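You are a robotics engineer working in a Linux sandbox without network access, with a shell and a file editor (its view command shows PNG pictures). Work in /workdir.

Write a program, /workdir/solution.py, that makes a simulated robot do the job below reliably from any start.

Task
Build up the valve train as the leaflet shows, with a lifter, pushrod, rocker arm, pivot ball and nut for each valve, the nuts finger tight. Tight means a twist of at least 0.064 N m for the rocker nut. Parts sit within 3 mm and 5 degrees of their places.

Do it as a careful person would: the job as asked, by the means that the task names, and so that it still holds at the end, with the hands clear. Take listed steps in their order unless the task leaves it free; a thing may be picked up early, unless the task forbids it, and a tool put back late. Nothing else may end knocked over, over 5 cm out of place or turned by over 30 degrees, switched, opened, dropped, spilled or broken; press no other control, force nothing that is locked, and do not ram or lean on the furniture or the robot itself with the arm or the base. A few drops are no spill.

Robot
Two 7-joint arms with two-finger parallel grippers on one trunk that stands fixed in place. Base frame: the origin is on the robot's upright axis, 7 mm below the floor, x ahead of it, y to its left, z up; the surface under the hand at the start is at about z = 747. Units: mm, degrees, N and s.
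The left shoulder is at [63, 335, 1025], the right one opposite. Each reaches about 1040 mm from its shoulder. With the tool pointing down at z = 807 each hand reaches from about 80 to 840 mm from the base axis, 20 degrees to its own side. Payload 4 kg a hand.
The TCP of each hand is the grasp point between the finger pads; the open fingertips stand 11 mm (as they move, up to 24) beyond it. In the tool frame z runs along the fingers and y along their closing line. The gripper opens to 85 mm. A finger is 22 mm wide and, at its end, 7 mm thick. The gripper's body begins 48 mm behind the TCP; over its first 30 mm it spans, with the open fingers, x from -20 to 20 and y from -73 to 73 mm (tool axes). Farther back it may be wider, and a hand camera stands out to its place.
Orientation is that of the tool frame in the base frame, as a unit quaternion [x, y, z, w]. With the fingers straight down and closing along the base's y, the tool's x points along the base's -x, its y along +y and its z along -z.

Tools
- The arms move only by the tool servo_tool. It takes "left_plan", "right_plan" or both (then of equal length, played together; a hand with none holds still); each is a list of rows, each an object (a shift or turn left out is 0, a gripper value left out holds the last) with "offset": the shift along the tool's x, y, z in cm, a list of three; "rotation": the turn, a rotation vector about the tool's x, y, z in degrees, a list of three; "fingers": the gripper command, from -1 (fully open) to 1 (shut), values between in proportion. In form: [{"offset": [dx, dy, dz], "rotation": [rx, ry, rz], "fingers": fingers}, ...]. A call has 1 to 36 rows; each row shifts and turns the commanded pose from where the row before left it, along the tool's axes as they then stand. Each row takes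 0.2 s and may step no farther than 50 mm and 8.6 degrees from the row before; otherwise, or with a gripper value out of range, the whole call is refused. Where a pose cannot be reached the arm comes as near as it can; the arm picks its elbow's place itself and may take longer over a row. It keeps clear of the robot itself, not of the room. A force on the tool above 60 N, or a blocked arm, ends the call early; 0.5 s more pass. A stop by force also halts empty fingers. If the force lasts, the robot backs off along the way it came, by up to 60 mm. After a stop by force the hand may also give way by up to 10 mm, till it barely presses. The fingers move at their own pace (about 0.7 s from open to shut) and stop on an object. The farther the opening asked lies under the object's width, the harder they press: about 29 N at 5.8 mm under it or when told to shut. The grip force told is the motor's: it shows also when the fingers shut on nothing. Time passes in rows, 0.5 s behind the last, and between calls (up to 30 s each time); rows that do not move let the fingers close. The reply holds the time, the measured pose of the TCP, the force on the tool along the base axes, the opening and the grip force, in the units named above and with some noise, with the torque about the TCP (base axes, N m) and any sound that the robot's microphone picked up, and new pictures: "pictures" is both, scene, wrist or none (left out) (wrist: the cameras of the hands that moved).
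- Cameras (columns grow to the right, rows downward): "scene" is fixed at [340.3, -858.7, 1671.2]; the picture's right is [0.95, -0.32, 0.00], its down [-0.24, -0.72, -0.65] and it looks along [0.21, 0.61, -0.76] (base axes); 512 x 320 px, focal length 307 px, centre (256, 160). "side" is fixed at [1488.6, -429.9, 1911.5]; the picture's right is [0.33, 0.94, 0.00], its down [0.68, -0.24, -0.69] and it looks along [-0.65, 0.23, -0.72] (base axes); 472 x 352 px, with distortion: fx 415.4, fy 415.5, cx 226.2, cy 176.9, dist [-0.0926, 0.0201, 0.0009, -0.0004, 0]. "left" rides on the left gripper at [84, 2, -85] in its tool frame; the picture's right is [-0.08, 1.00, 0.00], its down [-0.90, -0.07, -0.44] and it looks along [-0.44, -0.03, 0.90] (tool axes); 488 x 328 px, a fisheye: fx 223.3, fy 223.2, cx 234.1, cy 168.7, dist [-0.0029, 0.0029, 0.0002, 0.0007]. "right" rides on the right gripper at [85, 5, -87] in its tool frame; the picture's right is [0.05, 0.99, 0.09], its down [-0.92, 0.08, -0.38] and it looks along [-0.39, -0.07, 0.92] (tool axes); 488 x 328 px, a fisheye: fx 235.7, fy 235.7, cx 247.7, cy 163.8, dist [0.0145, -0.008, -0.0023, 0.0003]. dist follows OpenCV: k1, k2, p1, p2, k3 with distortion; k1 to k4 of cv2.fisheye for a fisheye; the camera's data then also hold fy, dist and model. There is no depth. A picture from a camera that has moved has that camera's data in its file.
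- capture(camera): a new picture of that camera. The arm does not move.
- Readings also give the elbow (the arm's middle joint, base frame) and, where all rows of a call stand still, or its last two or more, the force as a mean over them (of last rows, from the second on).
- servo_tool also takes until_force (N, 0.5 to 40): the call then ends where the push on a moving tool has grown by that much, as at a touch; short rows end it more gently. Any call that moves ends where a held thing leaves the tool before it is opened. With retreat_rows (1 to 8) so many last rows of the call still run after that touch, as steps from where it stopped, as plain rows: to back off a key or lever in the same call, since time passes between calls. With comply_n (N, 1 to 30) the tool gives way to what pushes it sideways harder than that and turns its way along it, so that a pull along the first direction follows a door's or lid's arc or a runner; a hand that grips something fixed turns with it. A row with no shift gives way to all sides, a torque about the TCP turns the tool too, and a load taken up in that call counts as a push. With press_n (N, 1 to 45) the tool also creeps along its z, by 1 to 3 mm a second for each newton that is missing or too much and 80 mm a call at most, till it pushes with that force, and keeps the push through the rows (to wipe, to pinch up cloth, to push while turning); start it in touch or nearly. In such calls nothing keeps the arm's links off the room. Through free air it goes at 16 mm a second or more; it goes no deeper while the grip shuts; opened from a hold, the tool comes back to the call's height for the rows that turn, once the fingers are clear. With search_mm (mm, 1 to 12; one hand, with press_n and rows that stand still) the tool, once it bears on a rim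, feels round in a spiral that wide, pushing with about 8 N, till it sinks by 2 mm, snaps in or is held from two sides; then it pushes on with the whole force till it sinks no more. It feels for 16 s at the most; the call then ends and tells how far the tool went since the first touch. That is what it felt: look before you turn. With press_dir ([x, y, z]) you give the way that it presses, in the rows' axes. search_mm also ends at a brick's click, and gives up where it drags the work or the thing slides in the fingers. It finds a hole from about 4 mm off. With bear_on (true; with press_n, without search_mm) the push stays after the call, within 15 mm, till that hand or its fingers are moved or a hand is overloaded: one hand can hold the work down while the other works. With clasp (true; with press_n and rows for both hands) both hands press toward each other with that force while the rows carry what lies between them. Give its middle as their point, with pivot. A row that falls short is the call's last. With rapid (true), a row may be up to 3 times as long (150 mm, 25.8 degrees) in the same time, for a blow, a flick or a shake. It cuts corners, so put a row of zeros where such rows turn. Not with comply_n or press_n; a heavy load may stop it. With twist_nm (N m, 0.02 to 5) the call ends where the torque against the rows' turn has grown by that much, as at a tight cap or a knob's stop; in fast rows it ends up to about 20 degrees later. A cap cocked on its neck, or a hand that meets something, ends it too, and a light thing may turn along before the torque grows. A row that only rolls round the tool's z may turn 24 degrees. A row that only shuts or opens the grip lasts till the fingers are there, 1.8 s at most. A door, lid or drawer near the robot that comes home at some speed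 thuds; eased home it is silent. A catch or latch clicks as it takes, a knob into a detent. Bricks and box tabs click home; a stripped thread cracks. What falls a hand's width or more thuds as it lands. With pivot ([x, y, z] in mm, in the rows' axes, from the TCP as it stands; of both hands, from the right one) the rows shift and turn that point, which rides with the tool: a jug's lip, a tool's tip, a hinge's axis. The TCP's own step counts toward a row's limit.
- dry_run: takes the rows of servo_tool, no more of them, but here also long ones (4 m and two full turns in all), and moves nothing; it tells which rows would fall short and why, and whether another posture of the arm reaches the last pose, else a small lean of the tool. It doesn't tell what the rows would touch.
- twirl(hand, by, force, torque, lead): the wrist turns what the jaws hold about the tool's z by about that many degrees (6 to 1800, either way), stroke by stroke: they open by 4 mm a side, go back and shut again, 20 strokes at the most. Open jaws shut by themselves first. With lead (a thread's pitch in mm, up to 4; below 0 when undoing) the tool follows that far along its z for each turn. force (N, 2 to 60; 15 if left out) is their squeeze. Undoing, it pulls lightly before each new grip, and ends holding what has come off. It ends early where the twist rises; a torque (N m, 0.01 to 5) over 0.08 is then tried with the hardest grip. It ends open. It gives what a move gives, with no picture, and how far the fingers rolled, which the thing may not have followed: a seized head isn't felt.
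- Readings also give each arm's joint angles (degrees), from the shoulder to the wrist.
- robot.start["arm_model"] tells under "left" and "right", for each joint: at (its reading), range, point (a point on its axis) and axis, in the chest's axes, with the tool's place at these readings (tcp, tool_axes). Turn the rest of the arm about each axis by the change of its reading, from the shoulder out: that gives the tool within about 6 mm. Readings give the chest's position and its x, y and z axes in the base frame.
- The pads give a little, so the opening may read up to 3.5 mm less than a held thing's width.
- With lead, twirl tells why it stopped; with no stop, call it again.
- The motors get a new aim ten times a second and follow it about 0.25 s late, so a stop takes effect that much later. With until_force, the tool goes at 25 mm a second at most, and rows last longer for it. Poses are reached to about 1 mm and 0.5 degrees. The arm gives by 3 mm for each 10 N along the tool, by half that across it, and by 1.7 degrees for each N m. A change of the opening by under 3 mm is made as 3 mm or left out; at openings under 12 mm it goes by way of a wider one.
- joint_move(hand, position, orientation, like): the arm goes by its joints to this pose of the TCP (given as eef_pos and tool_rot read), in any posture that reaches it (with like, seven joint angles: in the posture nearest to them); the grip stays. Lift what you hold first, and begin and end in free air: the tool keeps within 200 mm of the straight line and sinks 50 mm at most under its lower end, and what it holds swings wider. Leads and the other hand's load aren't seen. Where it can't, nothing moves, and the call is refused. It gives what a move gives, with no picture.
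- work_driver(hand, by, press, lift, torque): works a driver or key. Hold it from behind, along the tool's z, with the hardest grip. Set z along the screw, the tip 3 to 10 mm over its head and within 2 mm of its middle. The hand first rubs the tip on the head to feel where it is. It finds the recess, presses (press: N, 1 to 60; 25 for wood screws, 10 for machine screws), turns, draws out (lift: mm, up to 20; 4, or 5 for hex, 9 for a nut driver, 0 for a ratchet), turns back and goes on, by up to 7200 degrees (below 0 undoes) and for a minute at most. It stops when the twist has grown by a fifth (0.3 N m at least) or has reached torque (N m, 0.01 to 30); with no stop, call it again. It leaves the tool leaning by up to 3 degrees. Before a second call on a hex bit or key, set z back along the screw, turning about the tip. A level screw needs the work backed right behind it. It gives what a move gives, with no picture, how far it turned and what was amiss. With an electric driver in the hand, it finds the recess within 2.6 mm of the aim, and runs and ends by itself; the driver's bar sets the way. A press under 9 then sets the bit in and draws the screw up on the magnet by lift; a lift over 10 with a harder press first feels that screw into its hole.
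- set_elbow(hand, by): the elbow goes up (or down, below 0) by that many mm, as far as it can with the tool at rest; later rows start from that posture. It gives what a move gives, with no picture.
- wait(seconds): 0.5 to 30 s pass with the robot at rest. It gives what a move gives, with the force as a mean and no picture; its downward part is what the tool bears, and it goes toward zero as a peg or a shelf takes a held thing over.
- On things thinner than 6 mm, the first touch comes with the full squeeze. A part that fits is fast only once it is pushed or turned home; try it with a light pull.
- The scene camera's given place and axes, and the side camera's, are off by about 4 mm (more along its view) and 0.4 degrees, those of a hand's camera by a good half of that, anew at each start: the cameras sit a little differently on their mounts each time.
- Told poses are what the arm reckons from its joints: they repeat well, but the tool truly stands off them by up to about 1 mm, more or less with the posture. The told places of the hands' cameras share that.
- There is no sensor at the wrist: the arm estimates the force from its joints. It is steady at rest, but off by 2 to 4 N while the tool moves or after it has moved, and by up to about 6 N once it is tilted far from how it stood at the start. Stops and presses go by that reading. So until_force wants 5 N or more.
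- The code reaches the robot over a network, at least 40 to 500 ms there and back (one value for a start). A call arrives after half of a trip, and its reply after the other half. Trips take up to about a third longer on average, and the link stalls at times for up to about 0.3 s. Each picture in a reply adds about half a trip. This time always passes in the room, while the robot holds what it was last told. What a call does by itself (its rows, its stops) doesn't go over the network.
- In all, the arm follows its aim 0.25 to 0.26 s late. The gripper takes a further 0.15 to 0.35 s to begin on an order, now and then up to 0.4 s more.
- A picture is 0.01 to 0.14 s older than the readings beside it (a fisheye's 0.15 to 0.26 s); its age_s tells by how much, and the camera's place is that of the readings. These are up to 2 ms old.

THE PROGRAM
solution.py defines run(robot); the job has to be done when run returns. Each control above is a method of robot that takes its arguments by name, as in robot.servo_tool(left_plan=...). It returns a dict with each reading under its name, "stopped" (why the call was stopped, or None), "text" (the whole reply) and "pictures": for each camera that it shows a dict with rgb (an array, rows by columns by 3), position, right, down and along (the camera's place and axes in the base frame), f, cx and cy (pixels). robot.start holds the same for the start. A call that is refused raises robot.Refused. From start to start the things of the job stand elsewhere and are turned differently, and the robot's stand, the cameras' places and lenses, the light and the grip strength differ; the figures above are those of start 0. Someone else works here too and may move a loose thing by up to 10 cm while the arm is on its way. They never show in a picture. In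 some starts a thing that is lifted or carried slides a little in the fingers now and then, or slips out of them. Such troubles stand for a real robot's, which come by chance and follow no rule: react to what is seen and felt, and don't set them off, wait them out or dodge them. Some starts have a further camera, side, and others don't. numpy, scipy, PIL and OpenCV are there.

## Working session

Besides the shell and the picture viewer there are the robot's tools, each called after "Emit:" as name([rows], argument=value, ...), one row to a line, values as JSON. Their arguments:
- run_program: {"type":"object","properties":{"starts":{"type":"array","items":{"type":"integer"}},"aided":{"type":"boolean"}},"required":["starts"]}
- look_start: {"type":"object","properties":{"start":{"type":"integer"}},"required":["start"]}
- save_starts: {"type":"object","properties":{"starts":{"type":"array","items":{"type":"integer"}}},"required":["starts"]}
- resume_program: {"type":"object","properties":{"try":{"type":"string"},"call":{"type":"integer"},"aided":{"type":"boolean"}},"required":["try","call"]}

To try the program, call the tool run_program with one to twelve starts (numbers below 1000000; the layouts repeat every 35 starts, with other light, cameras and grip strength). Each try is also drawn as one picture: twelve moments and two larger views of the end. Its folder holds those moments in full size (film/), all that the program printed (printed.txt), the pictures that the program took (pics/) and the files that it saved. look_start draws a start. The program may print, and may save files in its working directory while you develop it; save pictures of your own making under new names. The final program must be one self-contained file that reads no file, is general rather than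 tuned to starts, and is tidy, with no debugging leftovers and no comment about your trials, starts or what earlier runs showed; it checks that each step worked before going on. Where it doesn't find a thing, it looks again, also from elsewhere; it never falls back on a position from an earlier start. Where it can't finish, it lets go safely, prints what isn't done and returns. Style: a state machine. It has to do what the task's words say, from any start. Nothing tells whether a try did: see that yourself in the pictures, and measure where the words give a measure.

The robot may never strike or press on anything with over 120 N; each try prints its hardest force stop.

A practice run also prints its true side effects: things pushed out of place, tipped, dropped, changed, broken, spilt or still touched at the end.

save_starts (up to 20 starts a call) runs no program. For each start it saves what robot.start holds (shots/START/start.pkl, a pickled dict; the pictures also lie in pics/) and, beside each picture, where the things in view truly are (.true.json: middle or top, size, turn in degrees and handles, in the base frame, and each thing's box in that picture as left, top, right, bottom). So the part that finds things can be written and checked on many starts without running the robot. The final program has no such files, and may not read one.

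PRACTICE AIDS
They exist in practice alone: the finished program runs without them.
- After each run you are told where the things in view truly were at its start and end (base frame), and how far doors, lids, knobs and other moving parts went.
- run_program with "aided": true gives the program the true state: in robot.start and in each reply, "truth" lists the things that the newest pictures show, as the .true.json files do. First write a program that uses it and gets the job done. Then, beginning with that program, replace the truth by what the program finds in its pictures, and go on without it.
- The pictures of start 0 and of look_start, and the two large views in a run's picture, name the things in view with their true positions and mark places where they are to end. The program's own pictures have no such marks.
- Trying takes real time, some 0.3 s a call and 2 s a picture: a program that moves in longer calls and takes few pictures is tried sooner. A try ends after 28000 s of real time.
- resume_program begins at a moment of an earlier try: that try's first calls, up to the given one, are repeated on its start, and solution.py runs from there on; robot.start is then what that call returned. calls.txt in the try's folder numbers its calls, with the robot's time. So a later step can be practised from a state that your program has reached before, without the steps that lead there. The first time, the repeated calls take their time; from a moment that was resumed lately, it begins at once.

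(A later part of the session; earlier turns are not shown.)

```bash
cd /workdir && cat src/d_arm.py && cat devrun.py && cat ed.py && cat resume.txt; cat x1.py
```

```text
# ---------------------------------------------------------------------------- the arms

UPPER_ARM, FOREARM, HAND = 420.8, 314.3, 309.5
NEAREST, FARTHEST = 265.0, 728.0
ROWS_PER_CALL = 36


class Trouble(Exception):
    """A step did not go as planned."""


class NoWay(Trouble):
    """No free way leads where the hand should go."""


class Link:
    """The robot, with its newest readings."""

    def __init__(self, robot):
        self.robot = robot
        self.readings = dict(robot.start)

    def call(self, control, **arguments):
        try:
            reply = getattr(self.robot, control)(**arguments)
        except self.robot.Refused as refusal:
            raise Trouble(f"{control} was refused: {refusal}") from refusal
        self.readings.update(reply)
        return reply


def glide(start, goal, step=45.0, turn_step=8.0):
    """Poses on the straight way from start to goal, both included."""
    way, rotation = goal[:3, 3] - start[:3, 3], rotation_between(start, goal)
    count = np.ceil(max(1, np.linalg.norm(way) / step, np.linalg.norm(rotation) / turn_step))
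    share = np.linspace(0, 1, int(count) + 1)[:, None]
    poses = np.tile(start, (len(share), 1, 1))
    poses[:, :3, 3] += share * way
    poses[:, :3, :3] = start[:3, :3] @ Rotation.from_rotvec(share * rotation, degrees=True).as_matrix()
    return poses


class Arm:
    """One arm with its gripper and camera. Joint angles count the same way on both arms."""

    def __init__(self, link, side):
        self.link, self.side = link, side
        self.mount = Mount()
        self.held = self.unreached = None
        model = link.readings["arm_model"][side]
        self.shoulder = np.array([*model["point"][0][:2], 0]) + link.readings["chest position"]
        mirror = np.sign(np.dot(model["axis"][6], model["tool_axes"][2]))
        self.signs = np.array([-mirror, 1, mirror, 1, mirror, 1, mirror])
        self.first_view = View(link.readings["pictures"][side], self.mount, self.pose)
        self.camera = inverse(self.pose) @ self.first_view.told

    def reading(self, name):
        return np.array(self.link.readings[f"{self.side}_{name}"], float)

    @property
    def pose(self):
        return shift(self.reading("eef_pos")) @ turn(Rotation.from_quat(self.reading("tool_rot")).as_rotvec(True))

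    @property
    def gap(self):
        return float(self.reading("finger_gap"))

    @property
    def joints(self):
        return self.signs * self.reading("joint angles")

    @property
    def hand(self):
        """Balls that cover the hand and the part that it holds."""
        own = hand_balls(round(self.gap))
        return np.vstack([own, self.held.balls]) if self.held else own

    def postures(self, poses):
        """For each tool pose, with the elbow up: the elbow, the wrist and the joint angles."""
        poses = np.reshape(poses, (-1, 4, 4))
        wrist = poses[:, :3, 3] - HAND * poses[:, :3, 2]
        span = np.clip(np.linalg.norm(wrist - self.shoulder, axis=1, keepdims=True), NEAREST - 15, FARTHEST + 5)
        out = unit(wrist - self.shoulder)
        rise = np.arccos((UPPER_ARM ** 2 + span ** 2 - FOREARM ** 2) / (2 * UPPER_ARM * span))
        upper = np.cos(rise) * out + np.sin(rise) * unit(Z - out[:, 2:] * out)
        along, across = unit(span * out - UPPER_ARM * upper), unit(np.cross(Z, out))
        bend = np.stack([np.cross(across, along), across, along], 1) @ poses[:, :3, :3]
        angles = (np.arctan2(out[:, 1], out[:, 0]), np.arccos(out[:, 2:]) - rise, np.zeros(len(poses)),
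                  np.arccos((upper * along).sum(1)), np.arctan2(bend[:, 1, 2], bend[:, 0, 2]),
                  np.arccos(np.clip(bend[:, 2, 2], -1, 1)), np.arctan2(-bend[:, 2, 1], bend[:, 2, 0]))
        return self.shoulder + UPPER_ARM * upper, wrist, np.degrees(np.column_stack(angles))

    def tool_poses(self, joints):
        upper = Rotation.from_euler("ZYZ", joints[:, :3], degrees=True)
        fore = upper * Rotation.from_rotvec(joints[:, 3:4] * Y, degrees=True)
        hand = fore * Rotation.from_euler("ZYZ", joints[:, 4:] + 180 * Z, degrees=True)
        poses = np.tile(np.eye(4), (len(joints), 1, 1))
        poses[:, :3, :3] = hand.as_matrix()
        poses[:, :3, 3] = self.shoulder + upper.apply(UPPER_ARM * Z) + fore.apply(FOREARM * Z) + hand.apply(HAND * Z)
        return poses

    def strain(self, poses):
        """How near each pose brings the arm to a limit: 0 is at ease, over 1 is out of reach."""
        _, wrist, joints = self.postures(poses)
        span, out = (np.linalg.norm((wrist - self.shoulder)[:, :axes], axis=1) for axes in (3, 2))
        swing, _, _, _, twist, bend, roll = np.abs(joints).T
        spare = [(FARTHEST - span) / 30, (span - NEAREST) / 50, (out - 130) / 100, (130 - swing) / 30,
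                 (140 - twist) / 50, (bend - 10) / 12, (113 - bend) / 10, (165 - roll) / 30]
        return np.maximum(1 - np.min(spare, axis=0), 0)

    def can_glide(self, poses):
        strain, joints = self.strain(poses), self.postures(poses)[2]
        return strain.max() <= max(1.05, strain[0] + 0.05) and np.abs(np.diff(joints, axis=0)).max() < 90

    def sweep(self, start, goal):
        """The tool's poses while the joints go evenly from one set of angles to another."""
        count = np.abs((goal - start) / (1.2, 1.2, 2, 2, 3, 3, 6)).max()
        return self.tool_poses(np.linspace(start, goal, 2 * int(count / 2) + 3))

    def drawn_in(self, pose):
        """The pose, moved level toward the shoulder if it lies beyond reach."""
        out = pose[:3, 3] - HAND * pose[:3, 2] - self.shoulder
        excess = np.hypot(*out[:2]) - np.sqrt(max((FARTHEST - 3) ** 2 - out[2] ** 2, 0))
        return shift(-max(excess, 0) * bearing(heading(out))) @ pose

    def detours(self, start, goal):
        """Ways round for a swing, each as poses within reach: to either side of its middle, or with the arm raised."""
        joints = self.postures([start, goal])[2]
        middle, aside = self.tool_poses(joints.mean(0)[None]), unit(np.cross(Z, goal[:3, 3] - start[:3, 3]))
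        ways = [shift(distance * aside) @ middle for distance in (45, -45, 100, -100, 200, -200)]
        ways += [self.tool_poses(joints - (0, raised, 0, 0, 0, 0, 0)) for raised in (12, 25)]
        return [poses for poses in ways if self.strain(poses).max() < 0.95]

    def swing(self, goal, joints=None):
        """Goes to a pose by the joints, and tells whether the robot found a way.

        It goes in stages where the way bulges or tips a load, since the robot would take another way there.
        """
        if self.miss(goal) < 5:
            return True
        joints = self.postures(goal)[2][0] if joints is None else joints
        way = self.sweep(self.joints, joints)
        bulge = np.abs(way - np.linspace(way[0], way[-1], len(way))).max(0)
        tips = np.linalg.norm(bulge[2, :3]) > (0.1 if self.reading("grip_force") > 5 else 0.3)
        if tips or bulge.max() > 80 or way[:, 2, 3].min() < way[[0, -1], 2, 3].min() - 30:
            return self.swing(way[len(way) // 2], (self.joints + joints) / 2) and self.swing(goal, joints)
        try:
            reply = self.link.call("joint_move", hand=self.side, position=goal[:3, 3].tolist(),
                                   orientation=Rotation.from_matrix(goal[:3, :3]).as_quat().tolist(),
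                                   like=(self.signs * joints).tolist())
        except Trouble:
            note("swing refused", self.pose[:3, 3], goal[:3, 3], self.joints, joints)  # dev
            return False
        self.unreached = None
        self.check_arrival(goal, reply)
        return True

    def follow(self, poses, gap=None, rest=0, **options):
        """Moves through the poses, of which the first is the present one, then rests for some rows.

        Rows count from the pose last asked for, so one that the arm did not reach is taken back first.
        """
        if len(poses) and self.unreached is not None:
            poses = [*glide(self.unreached, poses[0])[:-1], *poses]
        rows = [{"offset": list(a[:3, :3].T @ (b[:3, 3] - a[:3, 3]) / 10), "rotation": list(rotation_between(a, b))}
                for a, b in zip(poses, poses[1:])] + [{"offset": [0, 0, 0]} for _ in range(rest)]
        if gap is not None:
            rows[0]["fingers"] = 1 - 2 * gap / OPEN
        for first in range(0, len(rows), ROWS_PER_CALL):
            last = first + ROWS_PER_CALL >= len(rows)
            extras = {name: value for name, value in options.items() if last or name != "pictures"}
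            reply = self.link.call("servo_tool", **{f"{self.side}_plan": rows[first:first + ROWS_PER_CALL]}, **extras)
            if reply["stopped"]:
                self.unreached = None
                return reply
        if len(poses):
            self.unreached = poses[-1] if self.miss(poses[-1]) > 3 else None
        return reply

    def move(self, *goals, step=25.0, **options):
        """Goes straight from pose to pose through free air."""
        poses = [self.pose]
        for goal in goals:
            if not np.allclose(goal, poses[-1]):
                poses += list(glide(poses[-1], goal, step)[1:])
        if len(poses) > 1:
            self.check_arrival(goals[-1], self.follow(poses, **options))

    def settle(self, goal):
        """Closes in on a nearby pose."""
        for tolerance in 0.4, 1.0:
            if self.miss(goal) > tolerance:
                self.move(goal, step=10, rest=1)

    def feel(self, goal, step=1.0, force=5.0):
        """Moves slowly toward a pose, and tells whether a touch came first; a true one comes twice at one place."""
        for attempt in range(5):
            start = self.pose
            if not self.follow(glide(start, goal, step, step), until_force=force)["stopped"]:
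                return False
            if attempt and self.miss(start) < 1.2:
                break
            step = min(step, 2)
        return True

    def open_to(self, gap):
        self.follow([], gap=gap, rest=2)

    def miss(self, goal):
        """How far the tool is from a pose, a degree counting as a millimetre."""
        return max(np.linalg.norm(goal[:3, 3] - self.pose[:3, 3]), np.linalg.norm(rotation_between(self.pose, goal)))

    def check_arrival(self, goal, reply):
        if reply["stopped"] or self.miss(goal) > 10:
            raise Trouble(f"the {self.side} hand fell short: {reply['stopped']}")

    def look(self):
        reply = self.follow([], rest=2, pictures="wrist")
        if self.side not in reply["pictures"]:
            reply = self.link.call("capture", camera=self.side)
        view = View(reply["pictures"][self.side], self.mount, self.pose)
        mask_fingers(view, round(self.gap))
        return view
"""dev harness, appended to the library in solution.py"""
import sys,time,pickle,traceback,glob,os
sys.path.insert(0,'/workdir')
import devlog
cv2.setNumThreads(1)
ROBOT=None
def describe(pl):
    if pl is None: return '-'
    return '%s c%.0f p%+.0f r%.0f w%.0f o%d v%s'%(pl.arm.side[0],pl.cost,np.sign(pl.tool[2,0])*angle_between(pl.tool[:3,2],-Z),90-angle_between(pl.tool[:3,1],Z),pl.width,pl.opening-pl.width,pl.valve)+('' if pl.push is None else ' push %s'%pl.push.round())
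def inject(job):
    """drop tests: config in /workdir/inject.json, by kind -> how many of the picks are dropped"""
    import json
    if ROBOT is None or not os.path.exists('/workdir/inject.json'): return
    cfg=json.load(open('/workdir/inject.json')); arm=job.arm; k=arm.held.kind; done=inject.__dict__.setdefault('done',{})
    key=(k.name,len(job.open_valves(k)))
    if key in done or key[1] not in cfg.get(k.name,[]): return
    done[key]=1; rng=np.random.default_rng(int(abs(arm.pose[0,3])*10)+cfg.get('seed',0))
    for _ in range(30):
        to=unit((job.bench.engine-arm.pose)[:3,3]*(1,1,0))
        goal=shift(rng.uniform(-60,60,3)*(1,1,0)+rng.uniform(0,120)*to+rng.uniform(30,170)*Z)@arm.pose
        if arm.strain(goal)[0]<.9 and job.bench.clearance(arm,goal,arm.hand)[0]>15 and job.bench.route(arm,goal) and distance_from(*job.bench.table.top,goal[None,:3,3]*(1,1,0)+job.bench.table_z*Z)[0]<-70: break
    else: return
    job.bench.travel(arm,[goal]); note('INJECT drop',k.name,arm.pose[:3,3])
    arm.follow(glide(arm.pose,shift(rng.uniform(-8,8,3))@arm.pose,2),gap=min(arm.gap+25,85),rest=2)
    raise Trouble('injected drop')
def pk(p): return None if p is None else (KINDS.index(p.kind),p.pose,p.score)
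def every(b): return b.loose+b.hunches+list(b.fitted.values())
def unpk(p): return None if p is None else Part(KINDS[p[0]],p[1],p[2])
def note(*a,job=None,**shots):
    if ROBOT is None:
        if os.environ.get('NOTE'): print('   ',*a)
        return
    print('%4d %4.0f %3.0f'%(ROBOT.n,ROBOT.t,time.process_time()),'' if job else '    ',*a)
    def put(**d): pickle.dump(dict(d,n=ROBOT.n),SHOTS); SHOTS.flush()
    for s in shots.values():
        v=s[0]; pic=dict(v.picture,rgb=cv2.imencode('.png',np.ascontiguousarray(v.picture['rgb']))[1])
        put(tag=a[0],pic=pic,tool=v.tool,err=v.mount.error,wood=v.mount.wood,clear=cv2.imencode('.png',v.clear)[1],part=pk(s[1]),engine=s[2] if len(s)>2 else None)
    if job and job.bench and job.bench.table:
        b=job.bench; t=b.table; pl=job.plan
        if getattr(t,'dumped',None) is not t.trays:
            t.dumped=t.trays; put(tag='table',engine=t.engine,trays=[(TRAYS.index(s),p) for s,p in t.trays],top=(t.top[0].corners,t.top[1]),relief=vars(t.clutter[0]))
        put(tag='state',state=a[0],engine=b.engine,loose=[pk(p) for p in b.loose],hunches=[pk(p) for p in b.hunches],prints=b.fingerprints,fitted={(KINDS.index(k),v):pk(p) for (k,v),p in b.fitted.items()},held=pk(job.arm.held),arm=job.arm.side,
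            mounts={x.side:(x.mount.error,x.mount.wood) for x in job.arms},target=every(b).index(job.target) if job.target in every(b) else None,
            plan=pl and dict(vars(pl),arm=pl.arm.side,part=pk(pl.part)),simple={k:v for k,v in vars(job).items() if isinstance(v,(int,float,set))})
def records(path):
    out=[]
    with open(path+'/shots.pkl','rb') as f:
        while True:
            try: out.append(pickle.load(f))
            except EOFError: return out
class Still:
    def __init__(s,d): s.start=d
def restore(path,n,state=None):
    """the job as it was at the last state change up to call n"""
    L=devlog.read(path+'/log.pkl',1); R=records(path); job=Job(Still(L[0][2]))
    t=[r for r in R if r['tag']=='table' and r['n']<=n][-1]; s=[r for r in R if r['tag']=='state' and r['n']<=n and state in(None,r['state'])][-1]
    for e in L[:n+1]: job.link.readings.update({k:v for k,v in e[2].items() if k!='pictures'})
    b=job.bench=Bench(s['engine']); tb=b.table=Table.__new__(Table); rel=Relief.__new__(Relief); vars(rel).update(t['relief'])
    tb.engine=t['engine']; tb.trays=[(TRAYS[i],p) for i,p in t['trays']]; tb.top=Shape([t['top'][0]]),t['top'][1]; tb.clutter=rel,t['engine']
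    b.loose=[unpk(p) for p in s['loose']]; b.fitted={(KINDS[k],v):unpk(p) for (k,v),p in s['fitted'].items()}
    b.hunches=[unpk(p) for p in s.get('hunches',[])]; b.fingerprints=s.get('prints',[])
    A={a.side:a for a in job.arms}; job.arm=A[s['arm']]; job.arm.held=unpk(s['held']); vars(job).update(s['simple'])
    for h,(e,w) in s['mounts'].items(): A[h].mount.correct(e); A[h].mount.wood=w
    job.target=None if s['target'] is None else every(b)[s['target']]
    if s['plan']: job.plan=Plan(**dict(s['plan'],arm=A[s['plan']['arm']],part=job.target or unpk(s['plan']['part'])))
    return job,State[s['state']],L[:n+1]
def run(robot):
    global ROBOT,SHOTS
    out=sys.stdout; sys.stdout=open('out.txt','w',buffering=1); np.set_printoptions(precision=1,suppress=True,linewidth=250,legacy='1.25')
    SHOTS=open('shots.pkl','wb')
    try:
        if robot.start['time_s']>0:
            path,n,*mode=open('/workdir/resume.txt').read().split(); job,state,L=restore('/workdir/runs/'+path,int(n))
            ROBOT=job.link.robot=devlog.Logged(robot,devlog.read('/workdir/runs/'+path+'/log.pkl',0)[:int(n)+1]); job.link.readings.update(robot.start); job.setbacks=min(job.setbacks,1); job.laps=0; job.state=State[mode[0]] if mode and mode[0].isupper() else state
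            if mode and mode[0].endswith('.py'): exec(open('/workdir/'+mode[0]).read(),dict(globals(),job=job,robot=robot))
            else: job.run()
        else: ROBOT=devlog.Logged(robot); Job(ROBOT).run()
    except Exception: traceback.print_exc(file=sys.stdout)
    sys.stdout=out
def sub(path,*pairs):
    path='/workdir/'+path; s=open(path).read()
    for a,b in zip(pairs[::2],pairs[1::2]):
        assert s.count(a)==1,(s.count(a),a)
        s=s.replace(a,b)
    open(path,'w').write(s)
def between(path,a,b,new):
    path='/workdir/'+path; s=open(path).read(); i=s.index(a); j=len(s) if b is None else s.index(b,i+1)
    open(path,'w').write(s[:i]+new+s[j:])
032_start72 600 x1.py
arm=job.arms[0]; C=np.array([597,-9,945.])
def show(tag):
    v=arm.look(); print(tag,arm.pose[:3,3],'F',arm.reading('contact_force'),'gap',arm.gap,[(np.array(t['centre']),t.get('tilt')) for t in job.link.readings.get('truth',[]) if 'ball' in t['name'] and np.linalg.norm(t['centre']-C)<40])
print(arm.pose[:3,:3].T.round(2).tolist(),on_valve(job.bench.engine,3,shift(0,0,228))[:3,3],scale_of(job.bench.engine))
show('start')
for width in 3,:
    r=arm.follow([], rest=3, press_n=7, search_mm=width, press_dir=list(-arm.pose[2, :3])); print(r['stopped']); show('searched')
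goal=shift((962-arm.pose[2,3])*Z)@arm.pose
for f in 8,15,25,35:
    t=arm.feel(goal,1.5,f); show('push %d %s'%(f,t))
    if not t: break
s=arm.pose
for w in 1,-1:
    t=arm.feel(s@shift(5*w*Y),1,6); show('side %s'%t); arm.move(s)
arm.settle(shift(1.5*Z)@arm.pose); show('lifted')
arm.open_to(28); show('open'); arm.move(shift(25*Z)@arm.pose); show('up')
top=on_valve(job.bench.engine,3,shift(0,0,228))[:3,3]; tool=frame(top+tip_reach(0)*Z,arm.pose[:3,1],-Z)
arm.open_to(0); arm.move(shift(22*Z)@tool); arm.settle(shift(20*Z)@tool); print(tool[:3,3])
t=arm.feel(tool,1.5,8); show('tap %s'%t); arm.move(shift(20*Z)@tool); show('end')
```

```bash
cd /workdir && cat src/i_planning.py && cat src/b_shapes.py
```

```text
# ---------------------------------------------------------------------------- planning

PAD_HALF_WIDTH, TIP_CLEARANCE, HOVER, PUSH_RISE, STEEPEST = 11.0, 1.5, 45.0, 16.0, 60
SHIFTING_COST = 70


@dataclass
class Fitting:
    """How a kind of part is held and where it goes, for a valve at y = 0; makeshift pinches only serve to shift it."""
    pinches: list
    symmetries: np.ndarray
    seat: np.ndarray
    stations: list
    makeshifts: list


def pinches(points, directions, width, cost=0.0):
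    """Ways to pinch a part, as (point between the pads, closing line, width, cost)."""
    return [(point, direction, width, cost) for point in points for direction in directions]


def fitting(ways, symmetries, seat, hover, release, makeshifts=()):
    return Fitting(ways, symmetries, seat, [shift(hover * Z) @ seat, shift(release * Z) @ seat], list(makeshifts))


def pushrod_at(lean, lift=0.0):
    return shift(BORE_X, 0, 76.3 + lift) @ turn(lean * Y) @ shift(0, 0, 66.4)


def fittings():
    around, either_end = polygon(0, 0, 0, 1, 24), np.concatenate([spins(24), spins(24) @ turn(180 * Y)])
    return {
        LIFTER: fitting(pinches([17 * Z], around, 21.5) + pinches([-17 * Z], around[::2], 21.5, 30),
                        spins(24), shift(BORE_X, 0, 54.2), 42, 7),
        PUSHROD: Fitting(pinches([60 * Z, -60 * Z], around, 7.9), either_end, pushrod_at(16),
                         [pushrod_at(4, 20), pushrod_at(4), pushrod_at(14, 1)],
                         pinches([0 * Z], (Y, -Y), 7.9) + pinches([18 * Z, -18 * Z, 36 * Z, -36 * Z], (Y, -Y), 7.9, 3)),
        ROCKER: fitting(pinches([Z - 4 * X], (Y, -Y), 26.3) + pinches([Z - 16 * X, Z + 10 * X], (Y, -Y), 26.3, 8)
                        + pinches([2 * Z - 29 * X, 2 * Z + 27 * X], (Y, -Y), 26.3, 20)
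                        + pinches([7 * Z - 4 * X], (Y, -Y), 26.3, 5) + pinches([-5 * X], (Z, -Z), 18.2),
                        spins(1), shift(5.6, 0, 209), 41, 0, pinches(box((-5.5,), (-12, 12), (6,)), (Y, -Y), 2.3, 25)),
        BALL: fitting(pinches([3.5 * Z], around, 19.5), spins(24), shift(0, 0, 208), 38, 19),
        NUT: fitting(pinches([3 * Z, -3 * Z], around[::4], 16.2) + pinches([3 * Z, -3 * Z], around[2::4], 18.7, 4)
                     + pinches([0 * Z], (Z, -Z), 24.4, 10), either_end, shift(0, 0, 227), 28, 10),
    }


FITTINGS = fittings()


@dataclass
class Plan:
    """Which hand takes a part, how, and to which valve; with no valve it is only set down or pushed aside."""
    cost: float
    arm: Arm
    part: Part
    tool: np.ndarray
    width: float
    opening: int
    valve: int = None
    push: np.ndarray = None

    @property
    def held(self):
        return Part(self.part.kind, inverse(self.tool) @ self.part.pose)

    def over(self, share=1.0):
        return hover_over(self.tool, share) if self.push is None else hover_over(self.tool, share, PUSH_RISE)


def hover_over(tool, share=1.0, rise=4.0):
    """The tool's pose so far along the way back from a part, which begins with a rise."""
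    return shift(min(7.5 * share, 1) * rise * Z) @ tool @ shift(0, 0, -HOVER * share)


def on_valve(engine, valve, pose):
    return engine @ shift(0, VALVE_YS[valve], 0) @ pose


def grasps(part, makeshift):
    """Tool poses that pinch the part above the ground it lies on, with their widths and costs."""
    ways = FITTINGS[part.kind]
    ways, rolls = (ways.pinches + ways.makeshifts, (0, -12, 12, -24, 24)) if makeshift else (ways.pinches, (0,))
    pitch, aside, short = box(range(-STEEPEST, STEEPEST + 1, 5), (-6, -3, 0, 3, 6, 8), (-3, 0, 3)).T
    pitches = np.array([turn(angle * Y) for angle in pitch])
    sine, cosine = np.abs(pitches[:, 0, 2]), pitches[:, 2, 2]
    tools, widths, costs = [np.zeros((0, 4, 4))], [[]], [[]]
    for (point, direction, width, cost), roll in itertools.product(ways, rolls):
        point, across = apply(part.pose, point), unit(part.pose[:3, :3] @ direction)
        upright = frame(point, across, across[2] * across - Z) @ turn(roll * X)
        width = width * scale_of(part.pose) + 0.15 * abs(roll)
        if abs(across[2]) < 0.55 and width < OPEN - 5 and point[2] > part.centre[2] - 12:
            height = point[2] - part.bottom - TIP_CLEARANCE - abs(upright[2, 1]) * (width / 2 + 10)
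            depth = (height - (PAD_HALF_WIDTH - aside) * sine) / cosine
            depth = np.where(short < 0, depth, np.minimum(depth, 9)) - short
            inset = np.minimum(depth, PAD_HALF_WIDTH - np.abs(aside))
            poses = upright @ pitches
            poses[:, :3, 3] += ((np.where(pitch < 0, -1, 1) * aside)[:, None] * poses[:, :3, 0]
                                + (depth - tip_reach(width))[:, None] * poses[:, :3, 2])
            cost += lean_cost(poses) + 0.8 * (9 - inset) ** 2 + 0.3 * np.abs(aside) + 60 * abs(upright[2, 1])
            usable = (inset > 1.5) & (depth <= 9)
            tools.append(poses[usable])
            costs.append(cost[usable])
            widths.append(np.full(usable.sum(), width))
    return map(np.concatenate, (tools, widths, costs))


def fingertips(tools, gaps):
    """For each tool pose and opening, the middles of both fingertips."""
    middles = tools[..., :3, 3] + tip_reach(gaps)[..., None] * tools[..., :3, 2]
    return np.array([middles + side * gaps[..., None] * tools[..., :3, 1] for side in (-0.5, 0.5)])


def lean_cost(tools):
    return 0.004 * np.degrees(np.arccos(np.clip(-tools[:, 2, 2], -1, 1))) ** 2


def seatings(bench, arm, held, width, valves, margin=3.0):
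    """The ways in which a held part can go to a seat, as (cost, valve, the part's turn), best first."""
    ways = FITTINGS[held.kind]
    choices = list(itertools.product(valves, ways.symmetries))
    tools = np.array([on_valve(bench.engine, valve, ways.stations) @ spin for valve, spin in choices])
    tools = tools @ inverse(held.pose)
    strain = arm.strain(tools).reshape(len(tools), -1).max(1)
    askew = 1 - np.abs(tools[:, 0, :3, 1] @ unit(bench.engine[:3, 1]))
    costs = 12 * strain + lean_cost(tools[:, 0]) + (60 if held.kind is PUSHROD else 8) * askew
    costs += 15 * (held.kind is PUSHROD) * (tools[:, 0, :3, 0] @ bench.engine[:3, 0] > 0)
    possible = (strain < 1.1 - 0.05 * margin) & (tools[:, 0, 2, 2] < -0.2)
    order = np.argsort(costs)
    for batch in np.split(order[possible[order]], [2, 40])[:2]:
        for station in range(len(ways.stations)):
            batch = batch[bench.leaves(margin, arm, tools[batch, station], hand_balls(round(width + 10)))]
        yield from ((costs[i], *choices[i]) for i in batch if arm.can_glide(tools[i]))


def resting_turn(held):
    """The tool's turn for setting a held part down, and the tilt that the part is then left with."""
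    axis = unit(held.pose[:3, 2])
    up = unit(axis[2] * axis - Z + 1e-3 * X) if held.kind in (PUSHROD, NUT) else axis
    lean = angle_between(up, -Z)
    hinge = unit(np.cross(up, -Z) + 1e-6 * Y)
    return turn(180 * Y) @ turn(min(lean, STEEPEST) * hinge), max(lean - STEEPEST, 0)


def growing_batches(order):
    return [batch for batch in np.split(order, 8 * 2 ** np.arange(13)) if len(batch)]


def free_grasps(bench, arm, part, makeshift=False):
    """Plans for the grasps that the arm can reach and has room for, cheapest first."""
    tools, widths, costs = grasps(part, makeshift)
    strain = np.maximum(arm.strain(tools), arm.strain(hover_over(tools)))

    def with_slack(slack, margin, extra):
        openings = np.minimum(np.round(widths + slack), OPEN)
        tips = fingertips(tools, openings)
        repeats = sum(np.exp(-((tips - spot) ** 2).sum(-1) / 15).sum(0) for spot in bench.fingerprints)
        totals = costs + extra + 12 * strain + 25 * repeats
        order = np.argsort(totals)
        trials = [(shift((margin + 1) * way), 0, 0.3) for way in polygon(0, 0, 0, 1, 5)]
        trials += [(np.eye(4), share, margin) for share in (1, 0.15, 0.4, 0.7)]
        for batch in growing_batches(order[strain[order] < 0.95]):
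            free = np.ones(len(batch), bool)
            for opening, (error, share, room) in itertools.product(set(openings[batch]), trials):
                tried = free & (openings[batch] == opening)
                poses = error @ hover_over(tools[batch[tried]], share)
                free[tried] = bench.leaves(room, arm, poses, hand_balls(opening))
            yield from (Plan(totals[i], arm, part, tools[i], widths[i], openings[i]) for i in batch[free])

    return heapq.merge(with_slack(16, 4, 0), with_slack(8, 3, 12), with_slack(7, 0.5, 35), key=lambda plan: plan.cost)


def direct_plan(bench, arm, part, valves):
    """The cheapest way for this arm to take the part straight to one of the valves; None if there is none."""
    best, tried = None, set()
    for plan in free_grasps(bench, arm, part):
        if best and plan.cost > best.cost - 3:
            break
        alike = *(8 * plan.held.pose[:3, 2]).round(), part.kind is ROCKER and plan.held.pose[1, 1].round()
        if alike not in tried:
            tried.add(alike)
            for extra, valve, _ in itertools.islice(seatings(bench, arm, plan.held, plan.width, valves), 1):
                if best is None or plan.cost + extra < best.cost:
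                    best = replace(plan, cost=plan.cost + extra, valve=valve)
    return best


def shifting_plan(bench, arm, part):
    """The cheapest way for this arm to take the part and set it down the right way up; None if there is none."""
    best = None
    for plan in itertools.islice(free_grasps(bench, arm, part, makeshift=True), 3000):
        if best and plan.cost >= best.cost:
            break
        plan.cost += 2 * resting_turn(plan.held)[1]
        if best is None or plan.cost < best.cost:
            best = plan
    return best


def pushes(part, way):
    """Tool poses in which the shut fingers stand just behind a part, with their costs."""
    leans = np.vstack([0 * Z, *(polygon(0, 0, 0, 7 * step, 8 * step) for step in range(1, 8))])
    tools = np.concatenate([turn(lean) @ frame(0 * Z, way, -Z) @ spins(24) for lean in leans])
    axes = frame(0 * Z, way, Z)[:3, :3]
    tips = box((-11, 0, 11), (-6.5, 6.5), tip_reach(0) - np.arange(0, 16, 5)) @ tools[:, :3, :3].swapaxes(1, 2) @ axes
    corners = apply(part.pose, part.kind.shape.corners) @ axes
    lowest = tips[..., 2].min(1)
    ahead = np.where(tips[..., 2] < lowest[:, None] + np.ptp(corners[:, 2]) - 2, tips[..., 1], -np.inf)
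    face = np.where(ahead > ahead.max(1, keepdims=True) - 2, tips[..., 0], np.nan)
    left, right = np.nanmin(face, 1), np.nanmax(face, 1)
    behind = corners[:, 0].mean(), corners[:, 1].min() - 5, part.bottom + TIP_CLEARANCE
    tools[:, :3, 3] = (behind - np.column_stack([(left + right) / 2, ahead.max(1), lowest])) @ axes.T
    costs = lean_cost(tools) + 22 - right + left
    asides = np.array([0, -4, 4, -8, 8])
    return (np.concatenate([shift(aside * axes[:, 0]) @ tools for aside in asides]),
            (costs + 8 * np.maximum(np.abs(asides[:, None]) + 6 - (right - left) / 2, 0)).ravel())


def free_pushes(bench, without, arm, part, push):
    """Plans for this push that the arm can reach and has room for on the bench without the part, cheapest first."""
    tools, costs = pushes(part, unit(push))
    hand, hovers = hand_balls(0), hover_over(tools, 1, PUSH_RISE)
    for batch in growing_batches(np.argsort(costs)):
        batch = batch[np.maximum(arm.strain(hovers[batch]), arm.strain(shift(push) @ tools[batch])) < 0.95]
        for share in np.linspace(0, 1, 8):
            batch = batch[without.leaves(1.5, arm, shift(share * push + Z) @ tools[batch], hand)]
        for share in 1, 0.5, 0.15, 0.05:
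            batch = batch[bench.leaves(1.5, arm, hover_over(tools[batch], share, PUSH_RISE), hand)]
        yield from (Plan(costs[i] + np.linalg.norm(push) / 2, arm, part, tools[i], 0, 0, push=push) for i in batch)


def pushing_plan(bench, arm, part):
    """The cheapest short push with this arm's shut fingers to where the part can be taken; None if there is none."""
    without, plans = copy.copy(bench), []
    without.loose = [other for other in bench.loose if other is not part]
    for length in 35, 70, 120:
        for push in polygon(0, 0, 0, length, 8) @ rigid(bench.engine)[:3, :3].T:
            track = np.concatenate(np.linspace(part.core, part.core + push, length // 5 + 1)) + 2 * Z
            clear = without.room(track, np.zeros(len(track))).min() > 1
            moved = Part(part.kind, shift(push) @ part.pose)
            moved.pose = shift(sunk(bench.table, moved) * Z) @ moved.pose
            if clear and distance_from(*bench.table.top, track).max() < -20 and any(free_grasps(without, arm, moved)):
                plans += itertools.islice(free_pushes(bench, without, arm, part, push), 1)
        if plans:
            return min(plans, key=lambda plan: plan.cost)
    return None
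# ---------------------------------------------------------------------------- the engine

# The engine's frame lies on the table midway between the studs; x runs from bores to valves.
VALVE_YS = (-81.5, -29.2, 29.2, 81.5)
BORE_X, BORE_TOP, STUD_TOP, SPRING_X, SPRING_TOP, GUIDE_TOP = -60.4, 61.0, 231.5, 36.5, 201.5, 176.8
PLATE = ((-94.8, 85.6), (-150.4, 150.4), (0, 8))
SHELF = ((-83.4, -17), (-112.5, 112.5), (8, 24))
BLOCK = ((-17.5, 67), (-112.5, 112.5), (8, 101))
HEAD = ((-18, 67.5), (-113, 113), (101, 161))
BOLTS = box((-78.2, 69), (-134, 134), (8,))


def engine_shape():
    solids = [box(*PLATE), box(*SHELF), box(*BLOCK), box(*HEAD), box((-66, -54), (-81, 81), (20, 50))]
    edges = [rectangle((-19, 68.2), (-114, 114), 101.2, 14)]
    for y in VALVE_YS:
        guide = [(-36, y - 14.3), (12.5, y - 14.3), (12.5, y + 14.3), (-36, y + 14.3)]
        solids += [post(BORE_X, y, 17.5, (20, BORE_TOP)), post(0, y, 13, (161, 174), 8),
                   box((-40, 12.5), (y - 14.3, y + 14.3), (174, GUIDE_TOP)),
                   post(0, y, 4.8, (GUIDE_TOP, STUD_TOP), 8), post(SPRING_X, y, 14.4, (161, SPRING_TOP))]
        edges += [ring(BORE_X, y, BORE_TOP, 17.5, 16), ring(SPRING_X, y, SPRING_TOP, 14.4, 20),
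                  flanks(0, y, 4.8, (192, 228), 6), chain([(*corner, GUIDE_TOP) for corner in guide], 8)]
    return Shape(solids, edges, [rectangle(*PLATE[:2], z, 10) for z in PLATE[2]])


def faces(xs, ys, zs, spacing):
    """Points spread over the top and the sides of a box."""
    limits = (xs, ys, zs)
    inner = [np.arange(a + (b - a) % spacing / 2, b, spacing) for a, b in limits]
    return np.vstack([box(*inner[:axis], limits[axis][axis == 2:], *inner[axis + 1:]) for axis in range(3)])


def engine_colours():
    """Points on the engine and on the wood about it, with their usual colours."""
    wood = box((-125, -105, 100, 125), range(-140, 141, 35), (0,))
    rims = np.vstack([polygon(SPRING_X, y, SPRING_TOP, 9, 4) for y in VALVE_YS])
    groups = [(faces(*PLATE, 22), (50, 48, 48)), (faces(*SHELF, 24), (125, 48, 22)),
              (faces(*BLOCK, 24), (135, 50, 20)), (faces(*HEAD, 22), (90, 84, 74)), (wood, (190, 140, 70)),
              (box((-24, -10, 4), VALVE_YS, (GUIDE_TOP,)), (35, 33, 33)), (rims, (160, 135, 65))]
    return np.vstack([p for p, _ in groups]), np.vstack([np.tile(c, (len(p), 1)) for p, c in groups])


def tray_shape(length, fittings):
    """A tray with rows (x, radius, height) of rings, sleeves or pegs."""
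    xs, ys = (-length / 2, length / 2), (-99.5, 99.5)
    posts = [post(x, y, radius, (TRAY_TOP, TRAY_TOP + height), 8)
             for x, radius, height in fittings for y in SLEEVES[:, 1]]
    return Shape([box(xs, ys, (0, TRAY_TOP)), *posts], rims=[rectangle(xs, ys, z, 10) for z in (0, TRAY_TOP)])


ENGINE = engine_shape()
ENGINE_BULK = Shape([box((-18, 68), (-113, 113), (0, 161)), box((-40, 50), (-96, 96), (161, 200)),
                     box((-78, -17), (-100, 100), (0, 58))])
TRAY_TOP = 10.0
SLEEVES = box((46,), (-76, -25.3, 25.3, 76), (TRAY_TOP,))
TRAYS = (tray_shape(150, [(-28, 15, 6), (46, 8, 35)]), tray_shape(219, [(57, 3, 5), (-17, 3, 5), (-68, 3, 5)]))

# ---------------------------------------------------------------------------- the gripper

OPEN = 85.0


def tip_reach(gap):
    """How far the fingertips stand beyond the TCP at this opening."""
    return np.sqrt(57.5 ** 2 - (gap / 2 - 5.5) ** 2) - 33


def balls(radius, xs, ys, zs):
    return np.array([(*centre, radius) for centre in itertools.product(xs, ys, zs)], float)


def link(radius, xs, a, b, count):
    return np.array([(x, *point, radius) for x in xs for point in np.linspace(a, b, count)])


@functools.lru_cache(maxsize=None)
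def finger_links(gap):
    """The links of both fingers in the tool frame, each as balls (x, y, z, radius)."""
    y, z = gap / 2, tip_reach(gap)
    knuckle, heel = (y + 7.7, z - 44.5), (y + 25.7, z - 51)
    crank = (30.6, -83.5) + 31.7 * bearing(33 - np.degrees(np.arcsin((y - 5.5) / 57.5)))[:2]
    finger = [link(3.3, (-7.7, -2.6, 2.6, 7.7), (y + 3.3, z - 3.3), (y + 3.3, z - 35), 7),
              link(4.5, (-3.5, 3.5), (y + 7.5, z - 16), (y + 8.5, z - 36), 4),
              link(7, (-7, 7), knuckle, heel, 3), link(7, (-13, 0, 13), knuckle, (13.2, -77.5), 5),
              link(8, (-7, 7), heel, crank, 5)]
    return [part * (1, side, 1, 1) for part in finger for side in (1, -1)]


PALM = np.vstack([balls(10, (-10, 10), (-28, 0, 28), (-75,)), balls(14, (-22, 22), (-18, 0, 18), (-98,))])
WRIST = np.vstack([balls(47, (0,), (0,), range(-135, -330, -35)), balls(13, (-41,), (-10, 10), (-95, -115)),
                   balls(27, (81,), (0,), (-99,)), balls(25, (60,), (-28, 0, 28), (-150,))])


@functools.lru_cache(maxsize=None)
def hand_balls(gap):
    return np.vstack([*finger_links(gap), PALM, WRIST])


def open_pads_shape():
    solids, edges = [], []
    for side in (1, -1):
        face, inner, outer = side * 42.5, side * 43.7, side * 49.1
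        solids.append(box((-11, 11), (face, outer), (-26.5, 11)))
        edges += [chain([(11, inner, -26.5), (11, outer, -26.5), (11, outer, 7.5), (11, inner, 7.5)], 2, True),
                  line((-6, face, 10.8), (6, face, 10.8), 1.5), line((-10.7, face, -24), (-10.7, face, 5), 2)]
    return Shape(solids, edges)


OPEN_PADS = open_pads_shape()
```

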